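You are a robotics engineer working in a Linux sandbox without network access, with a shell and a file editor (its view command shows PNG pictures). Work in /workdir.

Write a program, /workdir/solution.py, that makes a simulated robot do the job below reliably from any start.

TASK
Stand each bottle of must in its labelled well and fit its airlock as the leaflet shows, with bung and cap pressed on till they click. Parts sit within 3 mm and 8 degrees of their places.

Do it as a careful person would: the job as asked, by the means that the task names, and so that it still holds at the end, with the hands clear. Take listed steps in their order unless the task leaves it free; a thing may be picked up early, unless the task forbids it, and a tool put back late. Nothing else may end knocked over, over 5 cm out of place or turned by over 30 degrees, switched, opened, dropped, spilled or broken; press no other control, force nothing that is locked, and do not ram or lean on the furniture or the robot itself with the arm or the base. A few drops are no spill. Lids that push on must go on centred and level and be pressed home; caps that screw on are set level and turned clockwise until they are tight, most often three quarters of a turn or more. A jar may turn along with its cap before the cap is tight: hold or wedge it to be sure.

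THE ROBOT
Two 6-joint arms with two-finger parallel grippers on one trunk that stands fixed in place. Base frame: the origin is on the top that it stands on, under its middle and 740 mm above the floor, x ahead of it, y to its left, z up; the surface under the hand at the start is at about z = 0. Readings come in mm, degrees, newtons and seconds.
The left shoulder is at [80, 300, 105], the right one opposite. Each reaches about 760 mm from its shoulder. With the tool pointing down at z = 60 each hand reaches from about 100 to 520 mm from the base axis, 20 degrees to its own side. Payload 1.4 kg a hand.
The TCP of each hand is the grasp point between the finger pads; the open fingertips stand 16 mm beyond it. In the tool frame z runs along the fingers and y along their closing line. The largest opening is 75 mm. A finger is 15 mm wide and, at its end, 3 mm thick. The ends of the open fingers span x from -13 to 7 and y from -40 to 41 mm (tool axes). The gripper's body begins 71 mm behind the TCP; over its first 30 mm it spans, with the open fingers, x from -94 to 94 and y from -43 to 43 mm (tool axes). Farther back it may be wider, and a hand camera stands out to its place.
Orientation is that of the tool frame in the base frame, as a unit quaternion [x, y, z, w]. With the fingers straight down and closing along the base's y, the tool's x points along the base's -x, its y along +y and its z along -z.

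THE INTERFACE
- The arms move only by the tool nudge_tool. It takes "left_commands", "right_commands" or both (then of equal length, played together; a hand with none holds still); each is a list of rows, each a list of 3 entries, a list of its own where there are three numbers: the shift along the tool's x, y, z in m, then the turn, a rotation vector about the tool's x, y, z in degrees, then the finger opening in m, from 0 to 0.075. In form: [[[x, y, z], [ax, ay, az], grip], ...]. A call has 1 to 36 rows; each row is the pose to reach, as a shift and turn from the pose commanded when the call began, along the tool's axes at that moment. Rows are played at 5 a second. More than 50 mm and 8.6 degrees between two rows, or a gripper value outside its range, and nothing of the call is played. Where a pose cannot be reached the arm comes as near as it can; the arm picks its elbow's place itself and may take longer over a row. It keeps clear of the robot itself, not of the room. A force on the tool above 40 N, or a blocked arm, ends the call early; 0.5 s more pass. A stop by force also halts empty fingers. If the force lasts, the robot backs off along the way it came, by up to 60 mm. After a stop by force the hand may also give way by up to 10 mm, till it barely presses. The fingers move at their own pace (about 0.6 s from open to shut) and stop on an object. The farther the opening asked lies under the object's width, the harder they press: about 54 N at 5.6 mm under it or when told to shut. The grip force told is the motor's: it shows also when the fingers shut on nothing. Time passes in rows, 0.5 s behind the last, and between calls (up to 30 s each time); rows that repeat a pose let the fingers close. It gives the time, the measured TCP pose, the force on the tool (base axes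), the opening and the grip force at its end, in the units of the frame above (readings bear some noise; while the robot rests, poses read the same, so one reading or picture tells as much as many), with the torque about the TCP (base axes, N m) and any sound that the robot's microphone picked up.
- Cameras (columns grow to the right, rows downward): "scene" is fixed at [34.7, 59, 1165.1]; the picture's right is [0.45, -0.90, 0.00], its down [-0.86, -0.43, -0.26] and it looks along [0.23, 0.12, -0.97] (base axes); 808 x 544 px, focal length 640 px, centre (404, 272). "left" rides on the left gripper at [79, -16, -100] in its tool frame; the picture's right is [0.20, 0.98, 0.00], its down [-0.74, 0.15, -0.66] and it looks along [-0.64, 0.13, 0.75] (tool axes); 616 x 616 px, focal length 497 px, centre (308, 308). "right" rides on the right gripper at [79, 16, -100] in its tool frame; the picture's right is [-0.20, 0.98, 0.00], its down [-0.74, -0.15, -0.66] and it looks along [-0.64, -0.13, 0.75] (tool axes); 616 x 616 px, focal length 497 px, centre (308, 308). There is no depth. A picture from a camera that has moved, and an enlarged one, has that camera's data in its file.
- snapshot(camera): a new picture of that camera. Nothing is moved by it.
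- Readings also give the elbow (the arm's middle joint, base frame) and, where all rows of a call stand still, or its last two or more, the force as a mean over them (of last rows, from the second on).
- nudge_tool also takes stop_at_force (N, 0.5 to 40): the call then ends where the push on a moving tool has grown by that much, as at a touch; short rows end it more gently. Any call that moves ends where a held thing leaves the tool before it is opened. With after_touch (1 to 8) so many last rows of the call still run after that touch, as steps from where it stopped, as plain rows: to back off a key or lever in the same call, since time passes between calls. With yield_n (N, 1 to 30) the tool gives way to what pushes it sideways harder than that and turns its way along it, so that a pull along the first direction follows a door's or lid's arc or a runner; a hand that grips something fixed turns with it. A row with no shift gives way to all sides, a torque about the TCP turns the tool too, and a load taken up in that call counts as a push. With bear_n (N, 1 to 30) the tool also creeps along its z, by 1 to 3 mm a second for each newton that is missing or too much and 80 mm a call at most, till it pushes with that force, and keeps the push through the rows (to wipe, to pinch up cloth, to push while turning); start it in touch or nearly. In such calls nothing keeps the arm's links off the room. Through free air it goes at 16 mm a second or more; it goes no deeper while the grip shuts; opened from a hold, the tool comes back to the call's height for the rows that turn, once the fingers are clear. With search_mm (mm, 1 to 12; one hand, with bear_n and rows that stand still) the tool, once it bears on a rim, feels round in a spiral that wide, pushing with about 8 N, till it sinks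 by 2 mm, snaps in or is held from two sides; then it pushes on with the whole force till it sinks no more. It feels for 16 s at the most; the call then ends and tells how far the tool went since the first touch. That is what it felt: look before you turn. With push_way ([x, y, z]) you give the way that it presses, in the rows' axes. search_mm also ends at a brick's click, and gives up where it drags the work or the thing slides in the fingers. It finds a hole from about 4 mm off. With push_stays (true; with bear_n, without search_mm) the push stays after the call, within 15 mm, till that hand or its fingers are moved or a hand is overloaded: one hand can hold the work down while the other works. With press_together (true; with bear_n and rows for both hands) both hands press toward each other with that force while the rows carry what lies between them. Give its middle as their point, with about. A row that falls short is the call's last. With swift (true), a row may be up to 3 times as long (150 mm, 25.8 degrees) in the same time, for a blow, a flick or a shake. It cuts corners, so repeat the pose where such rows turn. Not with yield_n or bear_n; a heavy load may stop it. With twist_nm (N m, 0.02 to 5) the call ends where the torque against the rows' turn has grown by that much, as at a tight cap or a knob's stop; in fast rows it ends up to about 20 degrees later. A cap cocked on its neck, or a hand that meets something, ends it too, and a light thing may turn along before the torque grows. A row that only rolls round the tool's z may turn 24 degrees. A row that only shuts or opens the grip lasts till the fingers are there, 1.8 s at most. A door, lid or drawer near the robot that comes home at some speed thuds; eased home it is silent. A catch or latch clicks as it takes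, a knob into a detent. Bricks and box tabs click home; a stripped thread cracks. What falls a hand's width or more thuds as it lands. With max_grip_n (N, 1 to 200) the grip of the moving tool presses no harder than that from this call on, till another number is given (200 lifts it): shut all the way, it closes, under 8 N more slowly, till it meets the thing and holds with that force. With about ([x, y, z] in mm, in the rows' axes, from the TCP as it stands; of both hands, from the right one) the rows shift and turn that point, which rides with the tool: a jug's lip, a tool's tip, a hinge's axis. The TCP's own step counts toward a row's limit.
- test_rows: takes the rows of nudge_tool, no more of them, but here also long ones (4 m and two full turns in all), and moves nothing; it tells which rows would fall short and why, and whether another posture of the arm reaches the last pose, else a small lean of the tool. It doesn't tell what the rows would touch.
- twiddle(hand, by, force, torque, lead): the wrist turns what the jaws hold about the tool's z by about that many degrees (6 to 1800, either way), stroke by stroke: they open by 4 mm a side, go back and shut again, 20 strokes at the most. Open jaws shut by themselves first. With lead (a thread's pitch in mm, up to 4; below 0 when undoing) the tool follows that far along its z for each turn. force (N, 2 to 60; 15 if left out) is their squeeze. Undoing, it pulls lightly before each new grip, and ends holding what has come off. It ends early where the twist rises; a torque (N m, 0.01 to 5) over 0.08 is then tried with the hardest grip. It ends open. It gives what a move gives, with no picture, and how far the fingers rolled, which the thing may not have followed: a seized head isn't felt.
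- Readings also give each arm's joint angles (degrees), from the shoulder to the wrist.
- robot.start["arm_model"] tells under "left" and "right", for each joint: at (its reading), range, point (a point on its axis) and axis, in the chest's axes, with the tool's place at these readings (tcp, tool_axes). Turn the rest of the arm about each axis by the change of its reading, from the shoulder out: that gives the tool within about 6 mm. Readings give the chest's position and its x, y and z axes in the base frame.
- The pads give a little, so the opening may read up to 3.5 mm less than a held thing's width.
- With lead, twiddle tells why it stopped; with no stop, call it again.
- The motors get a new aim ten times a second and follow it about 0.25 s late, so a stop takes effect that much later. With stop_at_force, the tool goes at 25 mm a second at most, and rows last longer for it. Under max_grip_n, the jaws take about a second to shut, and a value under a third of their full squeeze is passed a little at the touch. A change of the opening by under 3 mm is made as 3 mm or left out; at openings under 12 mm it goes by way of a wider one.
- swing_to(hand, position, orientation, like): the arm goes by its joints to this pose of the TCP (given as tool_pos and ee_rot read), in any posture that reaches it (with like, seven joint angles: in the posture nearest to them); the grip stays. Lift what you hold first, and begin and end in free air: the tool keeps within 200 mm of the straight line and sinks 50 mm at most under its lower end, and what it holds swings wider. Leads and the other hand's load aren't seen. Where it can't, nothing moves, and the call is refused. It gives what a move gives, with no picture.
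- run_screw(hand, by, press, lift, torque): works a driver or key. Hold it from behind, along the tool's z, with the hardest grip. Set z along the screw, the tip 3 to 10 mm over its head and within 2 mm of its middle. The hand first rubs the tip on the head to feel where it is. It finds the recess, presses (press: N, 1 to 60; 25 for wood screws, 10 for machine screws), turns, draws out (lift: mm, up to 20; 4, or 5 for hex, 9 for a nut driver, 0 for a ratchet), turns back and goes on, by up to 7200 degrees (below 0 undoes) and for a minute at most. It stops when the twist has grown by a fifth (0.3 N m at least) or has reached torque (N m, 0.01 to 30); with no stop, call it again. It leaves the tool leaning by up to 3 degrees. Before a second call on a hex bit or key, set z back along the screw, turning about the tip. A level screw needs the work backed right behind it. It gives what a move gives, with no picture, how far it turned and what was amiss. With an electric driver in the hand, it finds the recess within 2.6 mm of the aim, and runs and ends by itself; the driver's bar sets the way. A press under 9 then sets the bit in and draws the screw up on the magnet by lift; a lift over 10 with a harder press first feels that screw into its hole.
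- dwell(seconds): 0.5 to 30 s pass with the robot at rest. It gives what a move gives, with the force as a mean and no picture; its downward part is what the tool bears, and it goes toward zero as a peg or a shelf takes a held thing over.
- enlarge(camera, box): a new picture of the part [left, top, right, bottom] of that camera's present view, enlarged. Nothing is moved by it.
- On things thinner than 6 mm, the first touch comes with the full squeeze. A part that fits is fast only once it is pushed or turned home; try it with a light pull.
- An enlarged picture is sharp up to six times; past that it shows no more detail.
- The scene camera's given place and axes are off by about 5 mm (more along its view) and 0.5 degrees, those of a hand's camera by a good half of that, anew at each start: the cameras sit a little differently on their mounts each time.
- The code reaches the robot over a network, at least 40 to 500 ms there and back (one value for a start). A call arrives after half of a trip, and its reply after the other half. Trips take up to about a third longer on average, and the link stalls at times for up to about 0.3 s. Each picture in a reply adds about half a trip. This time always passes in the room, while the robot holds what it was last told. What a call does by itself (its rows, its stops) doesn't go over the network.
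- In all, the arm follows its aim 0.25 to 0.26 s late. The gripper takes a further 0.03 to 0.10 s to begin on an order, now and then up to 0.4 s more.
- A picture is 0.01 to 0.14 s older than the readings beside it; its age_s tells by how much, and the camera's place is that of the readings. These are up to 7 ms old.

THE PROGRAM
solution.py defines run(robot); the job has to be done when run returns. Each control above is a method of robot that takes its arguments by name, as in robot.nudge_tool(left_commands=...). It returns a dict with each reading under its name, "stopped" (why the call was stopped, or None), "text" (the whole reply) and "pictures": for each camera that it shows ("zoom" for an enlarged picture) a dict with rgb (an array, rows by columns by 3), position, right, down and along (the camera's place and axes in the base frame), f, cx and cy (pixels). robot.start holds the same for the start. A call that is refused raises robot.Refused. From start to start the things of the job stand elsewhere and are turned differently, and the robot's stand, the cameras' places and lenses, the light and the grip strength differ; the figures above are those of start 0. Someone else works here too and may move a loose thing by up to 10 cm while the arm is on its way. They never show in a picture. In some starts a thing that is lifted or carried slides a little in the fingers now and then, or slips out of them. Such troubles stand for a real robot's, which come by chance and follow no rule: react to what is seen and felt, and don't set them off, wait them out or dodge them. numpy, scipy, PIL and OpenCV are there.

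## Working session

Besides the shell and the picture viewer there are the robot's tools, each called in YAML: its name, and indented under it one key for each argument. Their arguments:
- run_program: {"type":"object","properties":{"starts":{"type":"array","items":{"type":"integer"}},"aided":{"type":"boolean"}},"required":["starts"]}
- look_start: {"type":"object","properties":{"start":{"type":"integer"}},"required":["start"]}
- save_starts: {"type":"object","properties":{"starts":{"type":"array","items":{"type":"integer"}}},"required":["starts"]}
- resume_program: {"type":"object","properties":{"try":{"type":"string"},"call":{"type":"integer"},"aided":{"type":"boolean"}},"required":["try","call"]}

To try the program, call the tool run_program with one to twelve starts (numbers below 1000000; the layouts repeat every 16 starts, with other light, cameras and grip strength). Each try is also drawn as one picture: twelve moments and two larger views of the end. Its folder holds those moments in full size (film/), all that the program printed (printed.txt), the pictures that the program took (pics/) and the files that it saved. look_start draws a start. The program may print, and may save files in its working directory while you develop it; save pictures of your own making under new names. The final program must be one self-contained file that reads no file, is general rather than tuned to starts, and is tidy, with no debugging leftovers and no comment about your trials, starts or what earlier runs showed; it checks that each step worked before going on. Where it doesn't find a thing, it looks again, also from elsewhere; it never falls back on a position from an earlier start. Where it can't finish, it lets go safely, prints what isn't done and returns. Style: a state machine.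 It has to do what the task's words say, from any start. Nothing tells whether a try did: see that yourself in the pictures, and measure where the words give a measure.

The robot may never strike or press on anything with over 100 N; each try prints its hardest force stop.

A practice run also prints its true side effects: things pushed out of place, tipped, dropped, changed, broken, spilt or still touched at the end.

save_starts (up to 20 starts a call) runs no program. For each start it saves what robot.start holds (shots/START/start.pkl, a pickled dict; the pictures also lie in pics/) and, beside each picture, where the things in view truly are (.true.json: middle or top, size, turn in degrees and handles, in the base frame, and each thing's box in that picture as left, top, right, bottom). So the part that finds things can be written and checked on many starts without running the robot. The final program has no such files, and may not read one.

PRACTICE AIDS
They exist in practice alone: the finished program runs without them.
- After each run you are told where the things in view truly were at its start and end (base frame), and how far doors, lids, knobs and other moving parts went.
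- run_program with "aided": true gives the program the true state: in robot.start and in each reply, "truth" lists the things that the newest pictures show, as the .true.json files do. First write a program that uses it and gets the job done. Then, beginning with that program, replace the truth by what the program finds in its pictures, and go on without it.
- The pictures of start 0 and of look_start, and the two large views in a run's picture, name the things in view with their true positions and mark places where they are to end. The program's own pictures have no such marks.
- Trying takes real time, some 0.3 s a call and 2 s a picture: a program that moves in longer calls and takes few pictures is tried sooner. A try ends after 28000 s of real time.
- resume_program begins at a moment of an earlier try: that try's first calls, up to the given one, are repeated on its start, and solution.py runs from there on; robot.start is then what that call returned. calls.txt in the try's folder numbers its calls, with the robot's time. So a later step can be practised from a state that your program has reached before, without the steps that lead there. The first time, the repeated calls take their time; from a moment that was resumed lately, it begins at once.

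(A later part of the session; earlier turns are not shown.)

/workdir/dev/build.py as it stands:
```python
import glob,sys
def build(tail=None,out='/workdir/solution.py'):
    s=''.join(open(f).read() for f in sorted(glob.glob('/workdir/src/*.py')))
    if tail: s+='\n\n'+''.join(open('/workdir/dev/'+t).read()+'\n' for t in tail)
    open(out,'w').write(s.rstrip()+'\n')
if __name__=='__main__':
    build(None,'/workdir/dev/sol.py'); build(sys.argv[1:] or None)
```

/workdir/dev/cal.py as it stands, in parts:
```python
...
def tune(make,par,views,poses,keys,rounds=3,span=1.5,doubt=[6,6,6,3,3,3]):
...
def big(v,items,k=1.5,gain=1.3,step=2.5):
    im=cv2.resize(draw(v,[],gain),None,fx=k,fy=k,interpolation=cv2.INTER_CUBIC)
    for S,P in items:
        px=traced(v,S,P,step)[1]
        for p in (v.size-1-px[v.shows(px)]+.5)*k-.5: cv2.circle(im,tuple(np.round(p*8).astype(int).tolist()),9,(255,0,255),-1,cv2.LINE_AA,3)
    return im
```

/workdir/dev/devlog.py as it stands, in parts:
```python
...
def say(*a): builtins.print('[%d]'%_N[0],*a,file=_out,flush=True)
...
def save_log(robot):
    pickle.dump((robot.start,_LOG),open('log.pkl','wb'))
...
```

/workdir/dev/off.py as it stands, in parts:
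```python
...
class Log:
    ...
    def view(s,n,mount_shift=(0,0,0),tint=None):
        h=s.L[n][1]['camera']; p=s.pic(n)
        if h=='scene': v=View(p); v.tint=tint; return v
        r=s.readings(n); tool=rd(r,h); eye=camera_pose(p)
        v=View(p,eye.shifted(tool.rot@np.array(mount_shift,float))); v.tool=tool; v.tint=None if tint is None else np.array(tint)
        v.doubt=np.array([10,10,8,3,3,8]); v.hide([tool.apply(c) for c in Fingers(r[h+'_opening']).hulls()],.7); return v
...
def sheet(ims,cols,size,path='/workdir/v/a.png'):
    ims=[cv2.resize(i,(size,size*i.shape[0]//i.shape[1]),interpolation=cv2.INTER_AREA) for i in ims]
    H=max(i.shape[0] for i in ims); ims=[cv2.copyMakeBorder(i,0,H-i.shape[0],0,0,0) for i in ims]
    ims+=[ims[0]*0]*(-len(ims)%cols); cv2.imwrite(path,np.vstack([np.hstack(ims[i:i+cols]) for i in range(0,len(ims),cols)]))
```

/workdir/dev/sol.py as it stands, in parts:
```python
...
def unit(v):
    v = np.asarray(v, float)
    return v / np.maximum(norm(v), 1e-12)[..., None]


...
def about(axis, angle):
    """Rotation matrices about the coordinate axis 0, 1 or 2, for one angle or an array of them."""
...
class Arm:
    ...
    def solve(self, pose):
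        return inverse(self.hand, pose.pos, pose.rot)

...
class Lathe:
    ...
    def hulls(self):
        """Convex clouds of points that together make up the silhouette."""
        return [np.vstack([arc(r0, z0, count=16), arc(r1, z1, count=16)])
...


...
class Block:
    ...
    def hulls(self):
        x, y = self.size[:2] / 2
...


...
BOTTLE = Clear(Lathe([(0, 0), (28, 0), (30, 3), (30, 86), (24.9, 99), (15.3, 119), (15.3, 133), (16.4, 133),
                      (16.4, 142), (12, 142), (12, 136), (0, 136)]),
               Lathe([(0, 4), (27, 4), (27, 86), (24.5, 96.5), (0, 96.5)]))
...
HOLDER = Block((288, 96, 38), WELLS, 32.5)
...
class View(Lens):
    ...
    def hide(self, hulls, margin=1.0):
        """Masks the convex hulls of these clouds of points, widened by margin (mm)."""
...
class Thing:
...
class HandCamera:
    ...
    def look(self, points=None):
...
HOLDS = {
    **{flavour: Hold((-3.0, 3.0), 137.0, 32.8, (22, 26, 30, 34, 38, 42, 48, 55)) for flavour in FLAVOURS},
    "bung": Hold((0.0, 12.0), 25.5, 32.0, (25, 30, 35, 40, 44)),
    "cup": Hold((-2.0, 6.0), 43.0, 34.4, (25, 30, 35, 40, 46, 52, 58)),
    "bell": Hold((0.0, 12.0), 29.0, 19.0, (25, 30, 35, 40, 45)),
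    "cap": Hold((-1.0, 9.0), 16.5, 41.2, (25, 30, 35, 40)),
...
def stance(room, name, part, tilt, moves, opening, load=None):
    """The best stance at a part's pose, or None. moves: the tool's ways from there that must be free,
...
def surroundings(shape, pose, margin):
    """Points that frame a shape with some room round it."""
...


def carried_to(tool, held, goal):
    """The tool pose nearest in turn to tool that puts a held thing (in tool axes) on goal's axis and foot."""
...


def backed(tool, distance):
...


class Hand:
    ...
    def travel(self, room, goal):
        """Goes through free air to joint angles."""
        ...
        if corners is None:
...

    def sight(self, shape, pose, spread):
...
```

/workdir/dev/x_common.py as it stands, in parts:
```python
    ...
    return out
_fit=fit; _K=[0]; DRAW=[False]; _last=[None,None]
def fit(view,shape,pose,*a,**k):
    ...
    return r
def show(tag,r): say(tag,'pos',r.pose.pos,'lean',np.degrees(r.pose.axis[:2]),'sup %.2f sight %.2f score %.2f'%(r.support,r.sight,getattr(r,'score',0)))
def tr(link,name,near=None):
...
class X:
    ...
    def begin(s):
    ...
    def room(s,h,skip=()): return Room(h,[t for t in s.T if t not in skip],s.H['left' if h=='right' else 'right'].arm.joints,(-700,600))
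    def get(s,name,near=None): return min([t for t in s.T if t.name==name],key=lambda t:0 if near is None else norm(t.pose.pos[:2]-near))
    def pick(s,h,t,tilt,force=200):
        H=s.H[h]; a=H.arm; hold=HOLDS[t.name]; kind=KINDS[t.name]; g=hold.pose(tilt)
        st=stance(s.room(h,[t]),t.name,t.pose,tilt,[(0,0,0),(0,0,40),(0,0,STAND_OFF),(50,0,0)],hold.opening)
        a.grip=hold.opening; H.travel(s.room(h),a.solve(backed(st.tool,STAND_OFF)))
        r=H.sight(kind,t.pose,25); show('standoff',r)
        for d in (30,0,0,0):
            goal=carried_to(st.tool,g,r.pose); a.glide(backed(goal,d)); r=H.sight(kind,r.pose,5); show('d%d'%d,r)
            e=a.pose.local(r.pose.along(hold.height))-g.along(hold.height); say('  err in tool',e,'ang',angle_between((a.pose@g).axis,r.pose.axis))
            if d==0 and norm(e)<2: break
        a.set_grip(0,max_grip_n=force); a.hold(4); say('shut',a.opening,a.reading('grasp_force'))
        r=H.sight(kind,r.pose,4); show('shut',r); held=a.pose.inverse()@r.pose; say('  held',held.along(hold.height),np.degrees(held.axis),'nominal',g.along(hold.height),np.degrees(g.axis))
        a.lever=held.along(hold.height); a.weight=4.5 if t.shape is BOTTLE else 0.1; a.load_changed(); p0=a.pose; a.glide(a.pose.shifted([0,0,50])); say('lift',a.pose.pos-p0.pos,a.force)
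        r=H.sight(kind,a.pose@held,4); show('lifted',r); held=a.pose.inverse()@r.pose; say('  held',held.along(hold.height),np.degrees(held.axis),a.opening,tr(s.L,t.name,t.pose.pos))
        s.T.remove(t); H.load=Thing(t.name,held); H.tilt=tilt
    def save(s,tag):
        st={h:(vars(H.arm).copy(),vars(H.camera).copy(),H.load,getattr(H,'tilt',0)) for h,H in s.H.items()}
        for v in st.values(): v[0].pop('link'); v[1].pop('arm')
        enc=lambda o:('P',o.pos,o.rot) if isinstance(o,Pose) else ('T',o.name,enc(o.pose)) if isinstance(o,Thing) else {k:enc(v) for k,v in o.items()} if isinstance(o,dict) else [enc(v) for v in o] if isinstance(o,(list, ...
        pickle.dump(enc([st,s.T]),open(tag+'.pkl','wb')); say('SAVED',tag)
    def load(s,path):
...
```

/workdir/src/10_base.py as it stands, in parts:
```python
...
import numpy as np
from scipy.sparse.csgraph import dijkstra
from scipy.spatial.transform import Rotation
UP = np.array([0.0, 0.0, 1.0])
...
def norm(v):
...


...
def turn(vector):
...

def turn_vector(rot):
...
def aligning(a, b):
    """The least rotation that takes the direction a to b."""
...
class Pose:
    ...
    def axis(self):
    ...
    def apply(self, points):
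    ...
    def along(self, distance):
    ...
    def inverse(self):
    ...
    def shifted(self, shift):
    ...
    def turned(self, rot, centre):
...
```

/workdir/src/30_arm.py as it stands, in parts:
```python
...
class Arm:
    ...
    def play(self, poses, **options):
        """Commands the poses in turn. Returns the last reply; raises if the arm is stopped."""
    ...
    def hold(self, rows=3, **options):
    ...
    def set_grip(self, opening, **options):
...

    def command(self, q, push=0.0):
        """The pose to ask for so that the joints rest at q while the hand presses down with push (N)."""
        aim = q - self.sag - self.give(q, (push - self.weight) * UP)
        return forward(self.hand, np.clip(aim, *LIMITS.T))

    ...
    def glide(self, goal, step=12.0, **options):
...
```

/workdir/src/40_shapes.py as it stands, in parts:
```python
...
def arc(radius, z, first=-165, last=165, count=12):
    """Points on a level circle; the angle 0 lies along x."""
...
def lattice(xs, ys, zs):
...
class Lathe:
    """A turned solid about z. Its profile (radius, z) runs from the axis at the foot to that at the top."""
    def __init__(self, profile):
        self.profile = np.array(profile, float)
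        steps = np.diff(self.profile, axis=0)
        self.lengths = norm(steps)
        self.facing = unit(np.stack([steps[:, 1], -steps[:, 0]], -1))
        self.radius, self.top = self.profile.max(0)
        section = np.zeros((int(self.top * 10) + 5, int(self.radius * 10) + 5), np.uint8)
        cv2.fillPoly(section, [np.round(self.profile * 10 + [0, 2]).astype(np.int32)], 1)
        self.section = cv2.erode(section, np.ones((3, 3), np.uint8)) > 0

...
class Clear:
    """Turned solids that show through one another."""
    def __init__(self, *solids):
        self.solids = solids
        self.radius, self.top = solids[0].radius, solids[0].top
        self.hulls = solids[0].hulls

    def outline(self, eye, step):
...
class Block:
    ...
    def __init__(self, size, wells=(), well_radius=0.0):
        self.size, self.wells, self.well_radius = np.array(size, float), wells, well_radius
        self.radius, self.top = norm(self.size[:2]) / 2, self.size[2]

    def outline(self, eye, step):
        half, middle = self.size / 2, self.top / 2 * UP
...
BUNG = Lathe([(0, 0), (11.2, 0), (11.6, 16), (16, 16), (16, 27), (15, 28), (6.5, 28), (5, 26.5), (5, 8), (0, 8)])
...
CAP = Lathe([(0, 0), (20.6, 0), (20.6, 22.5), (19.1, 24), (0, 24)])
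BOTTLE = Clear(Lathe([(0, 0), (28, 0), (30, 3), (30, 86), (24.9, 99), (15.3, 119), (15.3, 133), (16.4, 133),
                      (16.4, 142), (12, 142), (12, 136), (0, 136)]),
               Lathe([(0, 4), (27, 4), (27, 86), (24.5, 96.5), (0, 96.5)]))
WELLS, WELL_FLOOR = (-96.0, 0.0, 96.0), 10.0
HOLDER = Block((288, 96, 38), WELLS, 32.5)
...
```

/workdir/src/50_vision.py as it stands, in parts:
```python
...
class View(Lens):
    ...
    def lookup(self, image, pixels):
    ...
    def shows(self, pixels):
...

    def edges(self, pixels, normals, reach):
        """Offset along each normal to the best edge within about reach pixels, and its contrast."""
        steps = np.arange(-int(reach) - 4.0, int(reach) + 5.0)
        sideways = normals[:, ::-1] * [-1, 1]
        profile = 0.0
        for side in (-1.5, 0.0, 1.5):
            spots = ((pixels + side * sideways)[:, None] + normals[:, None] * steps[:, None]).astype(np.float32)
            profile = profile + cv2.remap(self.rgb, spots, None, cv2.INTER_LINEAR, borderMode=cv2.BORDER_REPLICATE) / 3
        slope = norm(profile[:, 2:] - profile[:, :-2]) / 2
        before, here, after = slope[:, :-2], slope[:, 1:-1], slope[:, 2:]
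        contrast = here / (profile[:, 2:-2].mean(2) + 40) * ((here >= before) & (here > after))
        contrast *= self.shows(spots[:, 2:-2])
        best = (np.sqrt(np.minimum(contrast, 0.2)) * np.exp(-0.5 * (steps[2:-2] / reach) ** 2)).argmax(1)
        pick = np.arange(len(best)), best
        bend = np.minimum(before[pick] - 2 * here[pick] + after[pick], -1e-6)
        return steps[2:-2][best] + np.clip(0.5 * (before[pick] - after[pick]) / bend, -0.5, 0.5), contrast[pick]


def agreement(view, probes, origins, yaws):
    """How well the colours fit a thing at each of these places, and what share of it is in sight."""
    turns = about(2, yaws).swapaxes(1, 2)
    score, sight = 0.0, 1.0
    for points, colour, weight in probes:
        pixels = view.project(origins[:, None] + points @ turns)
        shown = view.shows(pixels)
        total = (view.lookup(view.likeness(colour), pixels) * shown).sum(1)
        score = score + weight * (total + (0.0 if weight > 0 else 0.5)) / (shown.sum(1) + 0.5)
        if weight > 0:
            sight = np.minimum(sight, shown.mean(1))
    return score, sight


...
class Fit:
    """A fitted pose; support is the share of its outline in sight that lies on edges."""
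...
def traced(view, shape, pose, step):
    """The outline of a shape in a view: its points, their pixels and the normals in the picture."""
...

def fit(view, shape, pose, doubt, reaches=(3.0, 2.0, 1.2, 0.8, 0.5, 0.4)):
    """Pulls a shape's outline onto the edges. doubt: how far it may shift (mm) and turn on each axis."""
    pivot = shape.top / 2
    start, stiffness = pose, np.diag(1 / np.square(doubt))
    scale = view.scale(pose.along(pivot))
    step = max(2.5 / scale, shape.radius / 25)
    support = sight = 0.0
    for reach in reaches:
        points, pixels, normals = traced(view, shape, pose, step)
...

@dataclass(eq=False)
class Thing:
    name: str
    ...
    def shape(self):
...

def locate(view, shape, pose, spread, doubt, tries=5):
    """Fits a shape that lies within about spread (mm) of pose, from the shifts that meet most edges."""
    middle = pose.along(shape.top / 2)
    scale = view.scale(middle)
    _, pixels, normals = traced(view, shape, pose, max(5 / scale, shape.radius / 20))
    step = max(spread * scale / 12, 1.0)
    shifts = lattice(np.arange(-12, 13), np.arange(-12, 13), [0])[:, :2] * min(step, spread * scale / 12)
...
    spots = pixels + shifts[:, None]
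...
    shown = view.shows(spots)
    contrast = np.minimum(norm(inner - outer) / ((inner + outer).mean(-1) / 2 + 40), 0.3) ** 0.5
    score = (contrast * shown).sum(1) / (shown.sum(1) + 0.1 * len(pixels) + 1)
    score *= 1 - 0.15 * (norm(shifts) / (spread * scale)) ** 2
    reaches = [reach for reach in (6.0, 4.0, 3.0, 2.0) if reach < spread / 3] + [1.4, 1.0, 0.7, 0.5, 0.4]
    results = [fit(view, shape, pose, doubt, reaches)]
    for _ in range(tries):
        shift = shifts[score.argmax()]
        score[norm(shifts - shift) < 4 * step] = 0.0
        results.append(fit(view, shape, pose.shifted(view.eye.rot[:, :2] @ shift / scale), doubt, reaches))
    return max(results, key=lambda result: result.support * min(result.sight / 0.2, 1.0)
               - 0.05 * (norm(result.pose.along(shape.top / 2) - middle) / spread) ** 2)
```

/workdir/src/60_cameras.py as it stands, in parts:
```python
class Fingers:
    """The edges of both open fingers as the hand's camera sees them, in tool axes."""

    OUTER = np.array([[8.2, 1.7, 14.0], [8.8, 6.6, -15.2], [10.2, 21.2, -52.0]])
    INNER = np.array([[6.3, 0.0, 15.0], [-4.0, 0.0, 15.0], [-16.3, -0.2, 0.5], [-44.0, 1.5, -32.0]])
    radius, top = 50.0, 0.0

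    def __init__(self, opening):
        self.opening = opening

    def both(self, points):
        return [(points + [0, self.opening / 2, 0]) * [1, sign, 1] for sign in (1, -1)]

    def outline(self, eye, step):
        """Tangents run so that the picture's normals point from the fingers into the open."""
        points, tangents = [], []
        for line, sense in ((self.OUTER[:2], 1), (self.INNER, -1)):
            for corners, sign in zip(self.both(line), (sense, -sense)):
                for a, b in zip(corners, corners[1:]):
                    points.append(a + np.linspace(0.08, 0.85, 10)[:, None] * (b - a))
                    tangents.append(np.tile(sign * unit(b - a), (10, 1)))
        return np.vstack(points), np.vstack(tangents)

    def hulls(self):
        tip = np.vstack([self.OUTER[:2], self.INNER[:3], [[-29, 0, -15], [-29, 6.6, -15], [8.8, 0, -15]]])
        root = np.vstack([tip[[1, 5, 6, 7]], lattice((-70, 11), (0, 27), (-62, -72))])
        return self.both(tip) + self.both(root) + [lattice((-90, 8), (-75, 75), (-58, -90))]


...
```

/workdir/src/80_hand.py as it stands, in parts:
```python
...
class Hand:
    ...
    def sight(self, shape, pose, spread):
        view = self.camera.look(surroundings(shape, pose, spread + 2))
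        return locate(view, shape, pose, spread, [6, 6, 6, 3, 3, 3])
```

View /workdir/v/a.png

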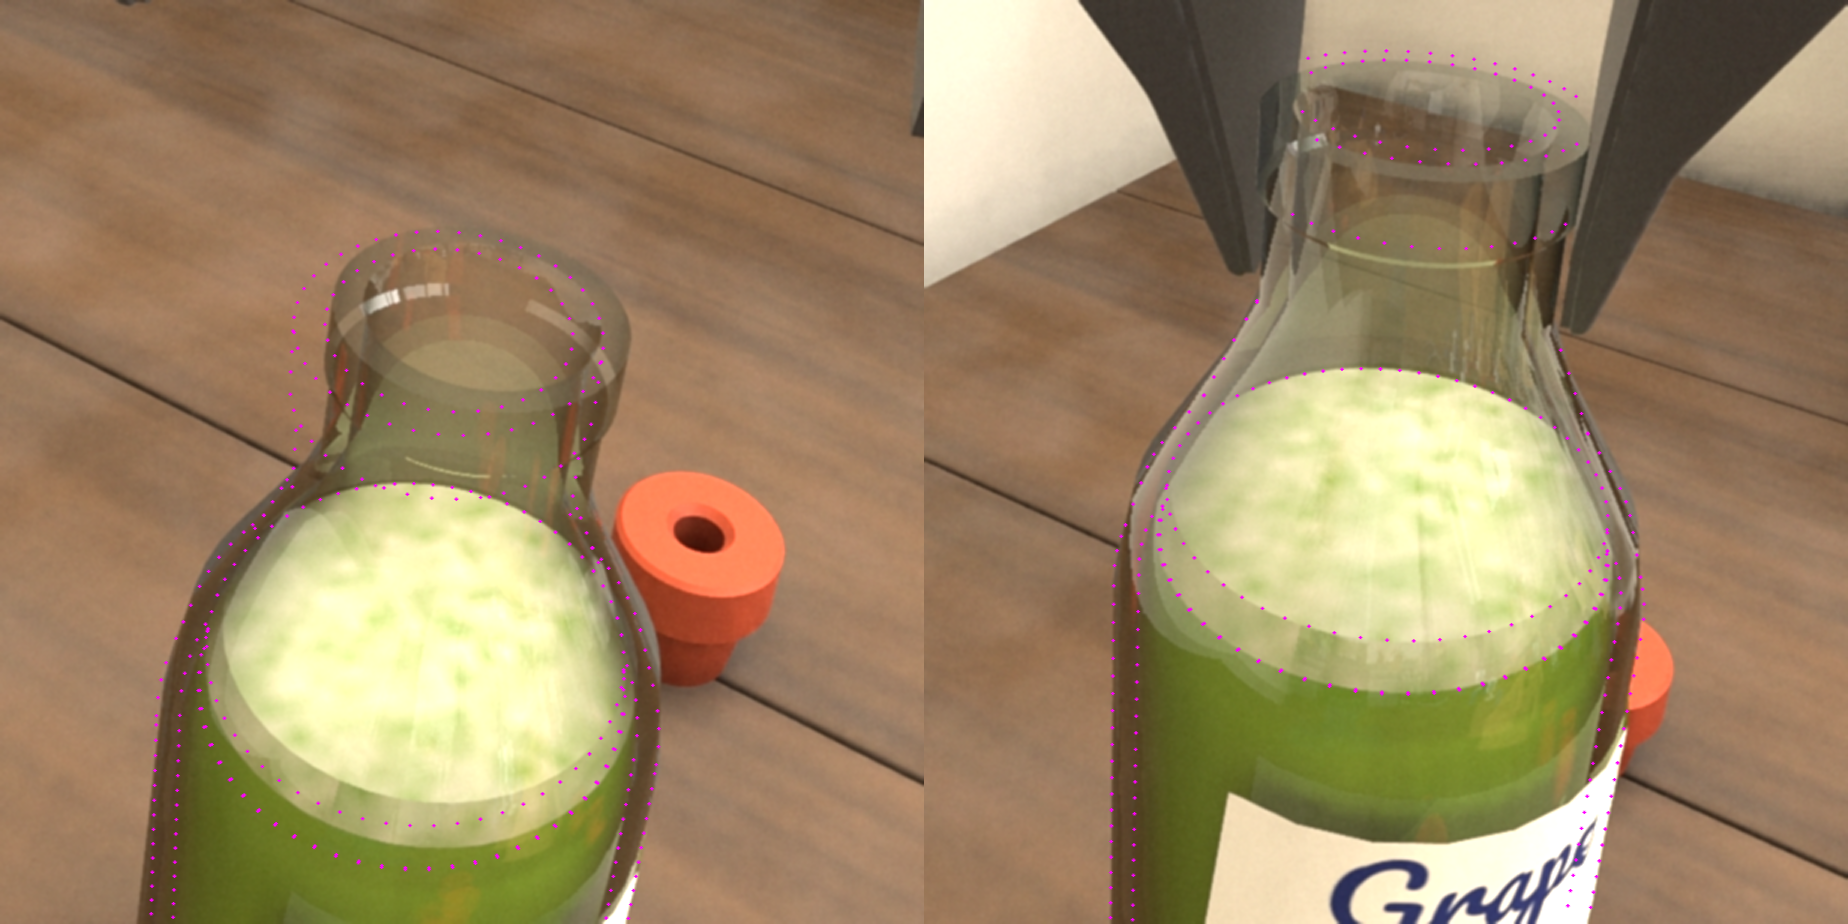

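```bash
cd /workdir && python3 - <<'E'
s=open('src/50_vision.py').read()
a=s.index('    def edges(self'); b=s.index('def agreement')
s=s[:a]+'''    def ridges(self, pixels, normals, reach):
        """The contrast of the edges met from -reach to reach pixels along each normal, and where they lie."""
        steps = np.arange(-reach - 2.0, reach + 3.0)
        sideways = normals[:, ::-1] * [-1, 1]
        profile = 0.0
        for side in (-1.5, 1.5, 0.0):
            spots = ((pixels + side * sideways)[:, None] + normals[:, None] * steps[:, None]).astype(np.float32)
            profile = profile + cv2.remap(self.rgb, spots, None, cv2.INTER_LINEAR, borderMode=cv2.BORDER_REPLICATE) / 3
        slope = norm(profile[:, 2:] - profile[:, :-2]) / 2
        before, here, after = slope[:, :-2], slope[:, 1:-1], slope[:, 2:]
        contrast = here / (profile[:, 2:-2].mean(2) + 40) * ((here >= before) & (here > after))
        bend = np.minimum(before - 2 * here + after, -1e-6)
        return contrast * self.shows(spots[:, 2:-2]), steps[2:-2] + np.clip(0.5 * (before - after) / bend, -0.5, 0.5)

    def edges(self, pixels, normals, reach):
        """Offset along each normal to the best edge within about reach pixels, and its contrast."""
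        contrast, offsets = self.ridges(pixels, normals, int(reach) + 2)
        best = (np.sqrt(np.minimum(contrast, 0.2)) * np.exp(-0.5 * (offsets / reach) ** 2)).argmax(1)
        return offsets[np.arange(len(best)), best], contrast[np.arange(len(best)), best]


'''+s[b:]
a=s.index('def fit(view'); b=s.index('@dataclass(eq=False)\nclass Thing')
s=s[:a]+'''class Trace:
    """The part of a shape's outline that is in sight, and how it moves across its normals (pixels)
    for each mm and degree that the shape moves."""

    def __init__(self, view, shape, pose, spacing):
        self.pose, self.centre = pose, pose.along(shape.pivot)
        self.scale = view.scale(self.centre)
        points, pixels, normals = traced(view, shape, pose, max(spacing / self.scale, shape.radius / 25))
        shown = view.shows(pixels)
        self.sight, self.count = shown.mean(), shown.sum()
        points, self.pixels, self.normals = points[shown], pixels[shown], normals[shown]
        outward = ((self.pixels - view.centre) * self.normals).sum(1, keepdims=True)
        pull = np.hstack([view.focal * self.normals, -outward]) / view.eye.local(points)[:, 2:] @ view.eye.rot.T
        self.slopes = np.hstack([pull, np.radians(np.cross(points - self.centre, pull))])

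    def since(self, start):
        return np.concatenate([self.centre - (start @ self.pose.inverse()).apply(self.centre),
                               turn_vector(self.pose.rot @ start.rot.T)])

    def moved(self, change):
        return self.pose.turned(turn(change[3:]), self.centre).shifted(change[:3])


def fit(view, shape, pose, doubt, reaches=(3.0, 2.0, 1.2, 0.8, 0.5, 0.4), prior=None):
    """Pulls a shape's outline onto the edges. doubt: how far it may lie (mm, degrees) from prior."""
    prior, stiffness = prior or pose, np.diag(1 / np.square(doubt))
    for reach in reaches:
        trace = Trace(view, shape, pose, 2.5)
        if trace.count < 12:
            return Fit(pose, 0.0, trace.sight)
        width = max(reach * trace.scale, 2.0)
        offsets, contrast = view.edges(trace.pixels, trace.normals, width)
        change, noise, slopes = np.zeros(6), width / 4, trace.slopes
        for _ in range(5):
            miss = offsets - slopes @ change
            weights = np.clip(contrast / 0.03, 0, 1) ** 2 / (1 + (miss / noise) ** 2) / (3 * noise) ** 2
            change = np.linalg.solve(slopes.T * weights @ slopes + stiffness,
                                     slopes.T @ (weights * offsets) - stiffness @ trace.since(prior))
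        pose = trace.moved(change)
    met = abs(offsets - slopes @ change) < max(1.0, 0.2 * trace.scale)
    return Fit(pose, np.mean(met & (contrast > 0.015)), trace.sight)


def anneal(view, shape, pose, doubt):
    """The pose within doubt whose outline meets most edges, found by a cooling swarm of guesses."""
    trace = Trace(view, shape, pose, 6.0)
    if trace.count < 12:
        return pose
    random = np.random.default_rng(0)
    doubt, slopes = np.array(doubt, np.float32), trace.slopes.astype(np.float32)
    scatter = np.sqrt(np.square(slopes * doubt).sum(1).mean())
    reach = int(min(3 * scatter + 3, 120))
    contrast, _ = view.ridges(trace.pixels, trace.normals, reach)
    strength = np.clip((contrast - 0.008) / 0.04, 0, 1).astype(np.float32) ** 0.7
    rows = np.arange(trace.count) * strength.shape[1] + reach
    swarm = random.standard_normal((4000, 6), np.float32) * doubt
    for blur in np.geomspace(max(scatter / 4, 1.5), max(0.15 * trace.scale, 0.8), 6):
        near = np.arange(-int(2.5 * blur), int(2.5 * blur) + 1)
        soft = np.exp(grey_dilation(np.log(strength + 1e-4), structure=-0.5 * (near[None] / blur) ** 2))
        score = soft.ravel()[rows + np.clip(np.rint(swarm @ slopes.T), -reach, reach).astype(int)].mean(1)
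        score -= 0.006 * np.square(swarm / doubt).sum(1)
        elite = swarm[np.argsort(-score)[:60]]
        spread = np.linalg.cholesky(np.linalg.inv(slopes.T @ slopes / trace.count * 8 / blur ** 2 + np.diag(4 / doubt ** 2)))
        swarm = np.vstack([elite, np.repeat(elite, 20, 0) + random.standard_normal((1200, 6)) @ spread.T]).astype(np.float32)
    return trace.moved(elite[0].astype(float))


'''+s[b:]
a=s.index('def locate(')
s=s[:a]+'''def likely_shifts(view, shape, pose, spread, count):
    """The shifts across the line of sight, up to spread (mm), that lay most of an outline on edges."""
    scale = view.scale(pose.along(shape.pivot))
    _, pixels, normals = traced(view, shape, pose, max(5 / scale, shape.radius / 20))
    step = spread * scale / 12
    shifts = lattice(np.arange(-12, 13), np.arange(-12, 13), [0])[:, :2] * step
    soft = cv2.GaussianBlur(view.rgb, (0, 0), 0.5 * step)
    spots = pixels + shifts[:, None]
    inner, outer = (view.lookup(soft, spots + way * max(step, 1.5) * normals) for way in (-1, 1))
    shown = view.shows(spots)
    contrast = np.minimum(norm(inner - outer) / ((inner + outer).mean(-1) / 2 + 40), 0.3) ** 0.5
    score = (contrast * shown).sum(1) / (shown.sum(1) + 0.1 * len(pixels) + 1)
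    score *= 1 - 0.15 * (norm(shifts) / (spread * scale)) ** 2
    for _ in range(count):
        shift = shifts[score.argmax()]
        score[norm(shifts - shift) < 4 * step] = 0.0
        yield view.eye.rot[:, :2] @ shift / scale


def locate(view, shape, pose, spread, lean=2.0):
    """Fits a shape that lies within about spread (mm) and lean (degrees) of pose."""
    local = min(spread / 2, 0.12 * shape.radius + 1)
    starts = [pose]
    if spread > 2 * local:
        starts += [pose.shifted(shift) for shift in likely_shifts(view, shape, pose, spread, 4)]
    results = []
    for start in starts:
        for share in (1.0, 0.5):
            start = anneal(view, shape, start, share * np.repeat([local, lean], 3))
        results.append(fit(view, shape, start, np.repeat([spread, lean], 3), (1.0, 0.7, 0.5, 0.4, 0.3), pose))
    return max(results, key=lambda result: result.support * min(result.sight / 0.2, 1.0)
               - 0.03 * (norm(result.pose.along(shape.pivot) - pose.along(shape.pivot)) / spread) ** 2)


'''
open('src/50_vision.py','w').write(s)
s=open('src/10_base.py').read()
s=s.replace("from scipy.sparse","from scipy.ndimage import grey_dilation\nfrom scipy.sparse"); open('src/10_base.py','w').write(s)
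s=open('src/40_shapes.py').read()
s=s.replace("        self.radius, self.top = self.profile.max(0)\n","        self.radius, self.top = self.profile.max(0)\n        self.pivot = self.top / 2\n")
s=s.replace("        self.radius, self.top = solids[0].radius, solids[0].top\n","        self.radius, self.top = solids[0].radius, solids[0].top\n        self.pivot = 0.75 * self.top\n")
s=s.replace("        self.radius, self.top = norm(self.size[:2]) / 2, self.size[2]\n","        self.radius, self.top = norm(self.size[:2]) / 2, self.size[2]\n        self.pivot = self.top\n")
open('src/40_shapes.py','w').write(s)
s=open('src/60_cameras.py').read().replace("radius, top = 50.0, 0.0","radius, pivot = 50.0, 0.0"); open('src/60_cameras.py','w').write(s)
s=open('src/80_hand.py').read().replace("spread, [6, 6, 6, 3, 3, 3])","spread)"); open('src/80_hand.py','w').write(s)
E
python3 dev/build.py; cat > /tmp/w.py <<'E'
import sys,time; sys.path.insert(0,'/workdir/dev')
from cal import *
ms=[-.18,-.56,1.85]; views=[];poses=[]
for run in ('013','015'):
  G=Log(run)
  for l in open(glob.glob('runs/%s*'%run)[0]+'/dev.txt'):
    if ' pos [' in l and int(l[1:3])<26 and int(l[1:3]) not in (18,20):
        p=np.array(l.split('[')[2].split(']')[0].split(),float); le=np.radians(np.array(l.split('[')[3].split(']')[0].split(),float))
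        views.append(G.view(int(l[1:3]),ms)); poses.append(Pose(p,aligning(UP,[*le,1])))
def make(lip,lipz,neck,z0,r1,r2,r3,z4,mouth,ft,fr,fb,fbr,liq):
    return Clear(Lathe([(0,0),(28,0),(30,3),(30,z0),(r1,95),(r2,103),(r3,113),(neck,z4),(neck,lipz),(lip,lipz),(lip,142),(mouth,142),(mouth,100),(0,100)]),
       Lathe([(0,4),(liq,4),(liq,fb-4),(fbr,fb),(fbr-.2,fb),(fr,ft),(0,ft)]))
par={'lip': 16.5, 'lipz': 133, 'neck': 15.5, 'z0': 87, 'r1': 28.3, 'r2': 24, 'r3': 18.3, 'z4': 120, 'mouth': 13.3, 'ft': 97.6, 'fr': 24.5, 'fb': 92, 'fbr': 25.32, 'liq': 27.31}
S=make(**par)
for i,v in enumerate(views):
    t=time.time(); f=locate(v,S,poses[i],6); poses[i]=f.pose; print(i,'%.2f'%f.support,f.pose.along(142),np.degrees(f.pose.axis[:2]),'%.2f'%(time.time()-t))
sheet([big(views[i],[(S,poses[i])]) for i in (5,9)],2,924)
pickle.dump([(p.pos,p.rot) for p in poses],open('/tmp/poses.pkl','wb'))
E
time python3 /tmp/w.py
```

```text
0 0.64 [357.42 380.92 141.85] [ 1.53 -1.74] 0.18
1 0.69 [357.03 379.8  142.  ] [ 1.58 -1.66] 0.15
2 0.66 [356.71 378.92 142.13] [ 1.44 -1.73] 0.15
3 0.64 [356.75 380.09 142.28] [ 1.41 -1.44] 0.15
4 0.65 [346.46 377.27 176.55] [ 5.02 -0.54] 0.15
5 0.60 [356.96 381.01 141.92] [ 0.64 -2.01] 0.14
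6 0.69 [356.68 380.34 141.7 ] [ 1.53 -1.6 ] 0.14
7 0.66 [356.9  378.75 141.84] [ 1.44 -1.58] 0.14
8 0.64 [356.61 380.52 142.17] [ 1.36 -1.07] 0.14
9 0.69 [355.35 379.74 191.07] [ 1.21 -1.3 ] 0.15
real	0m2.209s
user	0m3.616s
sys	0m0.212s
```

View /workdir/v/a.png

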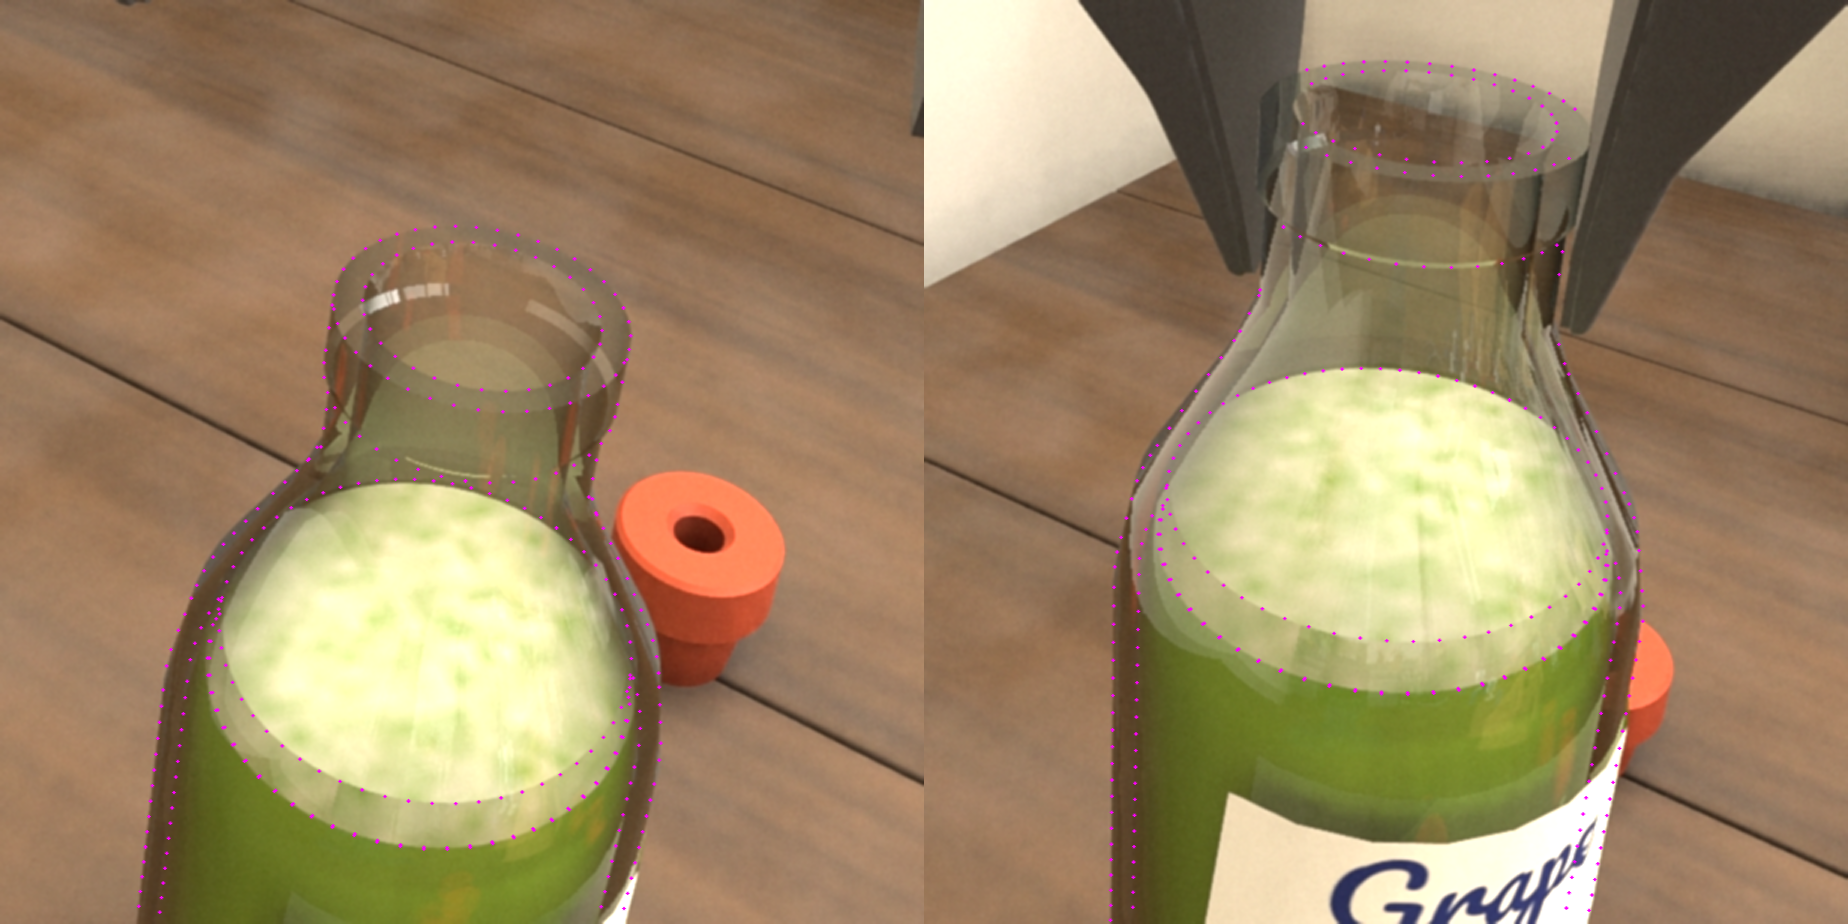

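```bash
cd /workdir && cat >> /tmp/w.py <<'E'
tune(make,par,views,poses,list(par),3,.75)
E
python3 /tmp/w.py | tail -2; cat > /tmp/w2.py <<'E'
import sys; sys.path.insert(0,'/workdir/dev')
from off import *
import time
G=Log('015'); ms=[-.18,-.56,1.85]; ims=[]
rng=np.random.default_rng(0)
held=HOLDS['grape'].pose(30)
for n in (27,29,31):
    v=G.view(n,ms); t=time.time()
    b=locate(v,BOTTLE,v.tool@held,4); print(n,'bottle',b.support,(v.tool.inverse()@b.pose).pos,time.time()-t)
    v.hide(Thing('grape',b.pose).hulls(),1)
    for k in range(6):
        P=Pose(np.array([294,-24,0.])+rng.normal(0,8,3),about(2,-86+rng.normal(0,1.5))); t=time.time()
        f=locate(v,HOLDER,P,28,3); print('   %.2f %.2f'%(f.support,f.sight),f.pose.pos,np.degrees(f.pose.axis[:2]),f.pose.local(b.pose.along(71)),'%.2f'%(time.time()-t))
E
```

```text
round 2 [np.float64(0.69), np.float64(0.7), np.float64(0.67), np.float64(0.67), np.float64(0.68), np.float64(0.67), np.float64(0.7), np.float64(0.67), np.float64(0.66), np.float64(0.65)]
{'lip': 16.62, 'lipz': 133.66, 'neck': 15.58, 'z0': 86.03, 'r1': 28.43, 'r2': 23.3, 'r3': 18.38, 'z4': 120.95, 'mouth': 13.35, 'ft': 97.47, 'fr': 24.34, 'fb': 92.29, 'fbr': 25.57, 'liq': 27.43}
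```

```bash
cd /workdir && python3 - <<'E'
s=open('src/40_shapes.py').read()
a=s.index('BOTTLE = Clear'); b=s.index('WELLS, WELL_FLOOR')
s=s[:a]+'''BOTTLE = Clear(Lathe([(0, 0), (28, 0), (30, 3), (30, 86), (28.4, 95), (23.4, 103), (18.4, 113), (15.5, 121),
                      (15.5, 133.5), (16.55, 133.5), (16.55, 142), (13.3, 142), (13.3, 100), (0, 100)]),
               Lathe([(0, 4), (27.4, 4), (27.4, 88.3), (25.55, 92.3), (25.35, 92.3), (24.35, 97.5), (0, 97.5)]))
'''+s[b:]
open('src/40_shapes.py','w').write(s)
s=open('dev/x_common.py').read()
s=s.replace("H.sight(kind,","H.sight(kind.shape,")
a=s.index('_fit=fit'); b=s.index('def show')
s=s[:a]+'''_locate=locate; DRAW=[False]; _last=[None,None]
def locate(view,shape,pose,*a,**k):
    r=_locate(view,shape,pose,*a,**k)
    if DRAW[0] and hasattr(view,'tool'):
        if _last[0] is not view.rgb:
            im=np.clip(view.rgb[...,::-1]*1.2,0,255).astype(np.uint8); _last[:]=view.rgb,im
        im=_last[1]
        px=traced(view,shape,r.pose,max(9/view.scale(r.pose.pos),.3))[1]
        for p in px[view.shows(px)]: cv2.circle(im,tuple(np.round(p*8).astype(int).tolist()),9,(0,255,0),-1,cv2.LINE_AA,3)
        o=im[::-1,::-1].copy(); cv2.putText(o,'s%.2f'%r.support,(5,50),0,.7,(0,255,255),2); os.makedirs('fit',exist_ok=True); cv2.imwrite('fit/%04d.jpg'%_N[0],o)
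    return r
'''+s[b:]
s=s.replace("say(tag,'pos',r.pose.pos,'lean',np.degrees(r.pose.axis[:2]),'sup %.2f sight %.2f score %.2f'%(r.support,r.sight,getattr(r,'score',0)))","say(tag,'pos',r.pose.pos,'lean',np.degrees(r.pose.axis[:2]),'sup %.2f sight %.2f'%(r.support,r.sight))")
s=s.replace("    def save(s,tag):",'''    def servo(s,h,shape,P,seat,gaps,first=20):
        H=s.H[h]; a=H.arm; part=H.load
        for k,gap in enumerate(list(gaps)+[None]):
            pts=np.vstack([surroundings(part.shape,a.pose@part.pose,3),P.apply(arc(22+(first if k==0 else 3),shape.top+5)),P.apply(arc(22+(first if k==0 else 3),shape.top-40))])
            v=H.camera.look(pts); r=locate(v,part.shape,v.tool@part.pose,2); part.pose=v.tool.inverse()@r.pose
            v.hide(Thing(part.name,r.pose).hulls(),.7); f=locate(v,shape,P,first if k==0 else 4,3 if k==0 else 1); P=f.pose
            say('servo rel',P.local(r.pose.pos)-[0,0,seat],'ang',np.degrees((r.pose.axis@P.rot)[:2]),'sup %.2f %.2f'%(r.support,f.support),'held',part.pose.along(part.shape.top/2),np.degrees(part.pose.axis[:2]),'target',P.along(seat),np.degrees(P.axis[:2]))
            if gap is None: return P
            a.glide(carried_to(a.pose,part.pose,Pose(P.along(seat+gap),P.rot)),8)
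    def press(s,h,P,seat,forces,name):
        H=s.H[h]; a=H.arm; goal=carried_to(a.pose,H.load.pose,Pose(P.along(seat),P.rot)); q=a.solve(goal)
        a.glide(goal,4)
        for F in forces:
            a.play([a.command(q,F*P.axis)]*4); say(F,'F',a.force,'rel',P.local((a.pose@H.load.pose).pos)-[0,0,seat],'dq',a.joints-q,tr(s.L,name,P.pos),tr(s.L,'grape'))
    def save(s,tag):''')
open('dev/x_common.py','w').write(s)
s=open('src/30_arm.py').read()
s=s.replace("def command(self, q, push=0.0):","def command(self, q, resistance=0.0):").replace("while the hand presses down with push (N).","while the thing in the hand meets a resistance (N).").replace("(push - self.weight) * UP","resistance - self.weight * UP")
open('src/30_arm.py','w').write(s)
E
python3 dev/build.py; python3 /tmp/w2.py
cat > dev/x1.py <<'E'
def run(robot):
  x=X(robot,12); 
  try:
    x.begin(); h='left'; H=x.H[h]; a=H.arm; hol=x.get('holder')
    b=x.get('grape'); x.pick(h,b,30)
    well=Pose(hol.pose.apply([0,0,10]))
    st=stance(x.room(h,[hol]),'grape',well,30,[(0,0,0),(55,0,0),(55,90,0),(0,0,50)],59)
    back=unit(st.tool.rot[:,0]*[1,1,0]); P=hol.pose
    H.travel(x.room(h),a.solve(st.tool.shifted(60*UP+90*back)))
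    for k,(d,z) in enumerate(((40,45),(0,40),(0,33),(0,None))):
        v=H.camera.look(); r=locate(v,BOTTLE,v.tool@H.load.pose,3); H.load.pose=v.tool.inverse()@r.pose; say('  in tool',H.load.pose.pos,r.support)
        v.hide(Thing('grape',r.pose).hulls(),1)
        f=locate(v,HOLDER,P,28 if k==0 else 3,3 if k==0 else .7); show('holder',f); P=f.pose
        say('  bottle in holder',P.local(r.pose.along(71)),'foot',P.local(r.pose.pos),'truth',hol.pose.local(tr(x.L,'grape')[0][0]))
        W=P@Pose(np.array([0,0,10.]))
        if z: a.glide(carried_to(a.pose,H.load.pose,Pose(W.along(z)+d*back,W.rot)))
    x.save('over')
    for z in (15,-2):
        goal=carried_to(a.pose,H.load.pose,Pose(W.along(z),W.rot)); a.glide(goal,5)
        say('down',W.local((a.pose@H.load.pose).pos),'truth',hol.pose.local(tr(x.L,'grape')[0][0]),tr(x.L,'grape'),a.force)
    if W.local((a.pose@H.load.pose).pos)[2]>10: return
    q=a.joints; a.weight=0; a.play([a.command(q)]*4)
    a.set_grip(59); a.hold(3); a.glide(backed(a.pose,60)); say(tr(x.L,'grape')); x.T.append(Thing('grape',well)); H.load=None; x.save('placed')
    x.pick(h,x.get('bung',[267,270]),35)
    st=stance(x.room(h),'bung',Pose(well.along(126)),35,[(0,0,0),(50,0,0),(0,0,50)],58)
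    H.travel(x.room(h),a.solve(st.tool.shifted(55*UP)))
    P=x.servo(h,BOTTLE,well,126,(32,24,18)); x.save('bung_over')
    x.press(h,P,126,(0,4,8,12,16,20,24,28,32,36,15,0),'bung')
    a.set_grip(58); a.hold(3); a.glide(backed(a.pose,50)); say(tr(x.L,'bung',well.pos)); H.load=None; H.sight(BUNG,Pose(P.along(126),P.rot),6); x.save('bung')
  finally: save_log(robot)
E
python3 dev/build.py devlog.py x_common.py x1.py
```

```text
27 bottle 0.7378497790868925 [ 63.3   -1.41 122.3 ] 0.19769644737243652
   0.98 0.35 [297.33 -23.82  -3.75] [-0.31 -0.82] [-137.01   -7.31  136.01] 0.02
   0.98 0.35 [297.18 -23.61  -3.56] [-0.31 -0.87] [-136.9    -7.07  135.72] 0.02
   0.98 0.35 [297.38 -23.89  -3.82] [-0.31 -0.81] [-137.06   -7.36  136.11] 0.02
   0.98 0.35 [297.38 -23.88  -3.81] [-0.31 -0.81] [-137.03   -7.39  136.12] 0.02
   0.98 0.35 [297.3  -23.77  -3.71] [-0.31 -0.84] [-137.     -7.22  135.94] 0.02
   0.98 0.35 [297.31 -23.79  -3.73] [-0.31 -0.83] [-137.     -7.27  135.98] 0.02
29 bottle 0.7288629737609329 [ 63.29  -2.06 122.28] 0.10843276977539062
   1.00 0.34 [298.5  -25.71   0.96] [-0.69 -0.62] [-68.29 -49.78 129.51] 0.02
   1.00 0.34 [298.43 -25.66   1.05] [-0.69 -0.64] [-68.32 -49.69 129.39] 0.02
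   1.00 0.34 [298.37 -25.61   1.13] [-0.67 -0.67] [-68.35 -49.62 129.27] 0.02
   1.00 0.34 [298.28 -25.55   1.24] [-0.66 -0.7 ] [-68.39 -49.52 129.11] 0.02
   1.00 0.34 [298.29 -25.53   1.23] [-0.66 -0.69] [-68.33 -49.56 129.13] 0.02
   1.00 0.34 [298.25 -25.52   1.27] [-0.66 -0.71] [-68.4  -49.49 129.06] 0.02
31 bottle 0.7263464337700145 [ 63.83  -2.25 122.12] 0.1298229694366455
   0.95 0.24 [299.57 -27.91  -0.42] [-1.47 -0.76] [-38.13 -25.26 132.49] 0.02
   0.98 0.24 [299.39 -27.77  -0.17] [-1.52 -0.85] [-38.21 -24.89 132.21] 0.02
   0.98 0.24 [299.57 -27.95  -0.41] [-1.51 -0.79] [-38.23 -25.14 132.48] 0.02
   0.98 0.24 [299.42 -27.79  -0.21] [-1.5  -0.83] [-38.18 -25.01 132.26] 0.02
   0.95 0.23 [298.71 -26.97   0.78] [-1.54 -1.04] [-37.9  -24.05 131.14] 0.02
   0.98 0.24 [299.44 -27.89  -0.22] [-1.57 -0.88] [-38.4  -24.8  132.27] 0.02
```

run_program:
  starts: [12]
  aided: true

```text
start 12: the program ran to its end; ended at 117 s after 73 calls; force stops 0; side effects: none; picture: runs/016_start12/film.png
truly, at the start (base frame, mm): bottle holder middle [294.0, -24.0, 19.0], turned -86.0 degrees; plum must bottle middle [503.0, -3.0, 71.0], turned -56.0 degrees; airlock cup middle [152.0, -146.0, 32.0], turned -50.0 degrees; airlock bell middle [208.0, -76.0, 17.0], turned 70.0 degrees; grape must bottle middle [356.0, 378.0, 71.0], turned -38.0 degrees; airlock cup middle [401.0, -127.0, 32.0], turned 142.0 degrees; airlock bell middle [86.0, -133.0, 17.0], turned 155.0 degrees; quince must bottle middle [504.0, 122.0, 71.0], turned -76.0 degrees; airlock cup middle [367.0, -494.0, 32.0], turned 54.0 degrees; airlock bell middle [504.0, -91.0, 17.0], turned -157.0 degrees; rubber bung middle [399.0, 192.0, 14.0], turned -83.0 degrees;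 rubber bung middle [473.0, 375.0, 14.0], turned 66.0 degrees; airlock cap middle [371.0, -253.0, 12.0], turned -117.0 degrees; rubber bung middle [267.0, 270.0, 14.0], turned 118.0 degrees; airlock cap middle [300.0, -253.0, 12.0], turned 105.0 degrees; airlock holder middle [440.0, -320.0, 15.0], turned -90.0 degrees
truly, at the end (base frame, mm): bottle holder middle [294.0, -24.0, 19.0], turned -86.0 degrees; plum must bottle middle [503.0, -3.0, 71.0], turned -56.0 degrees; airlock cup middle [152.0, -146.0, 32.0], turned -50.0 degrees; airlock bell middle [208.0, -76.0, 17.0], turned 70.0 degrees; grape must bottle middle [292.0, -24.0, 81.0], turned -104.0 degrees; airlock cup middle [401.0, -127.0, 32.0], turned 142.0 degrees; airlock bell middle [86.0, -133.0, 17.0], turned 155.0 degrees; quince must bottle middle [504.0, 122.0, 71.0], turned -76.0 degrees; airlock cup middle [367.0, -494.0, 32.0], turned 54.0 degrees; airlock bell middle [504.0, -91.0, 17.0], turned -157.0 degrees; rubber bung middle [399.0, 192.0, 14.0], turned -83.0 degrees; airlock cap middle [275.0, -342.0, 12.0], turned -100.0 degrees; rubber bung middle [473.0, 375.0, 14.0], turned 66.0 degrees; airlock cap middle [371.0, -253.0, 12.0], turned -117.0 degrees; rubber bung middle [292.0, -24.0, 150.0], turned 54.0 degrees; airlock cap middle [300.0, -253.0, 12.0], turned 105.0 degrees
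```

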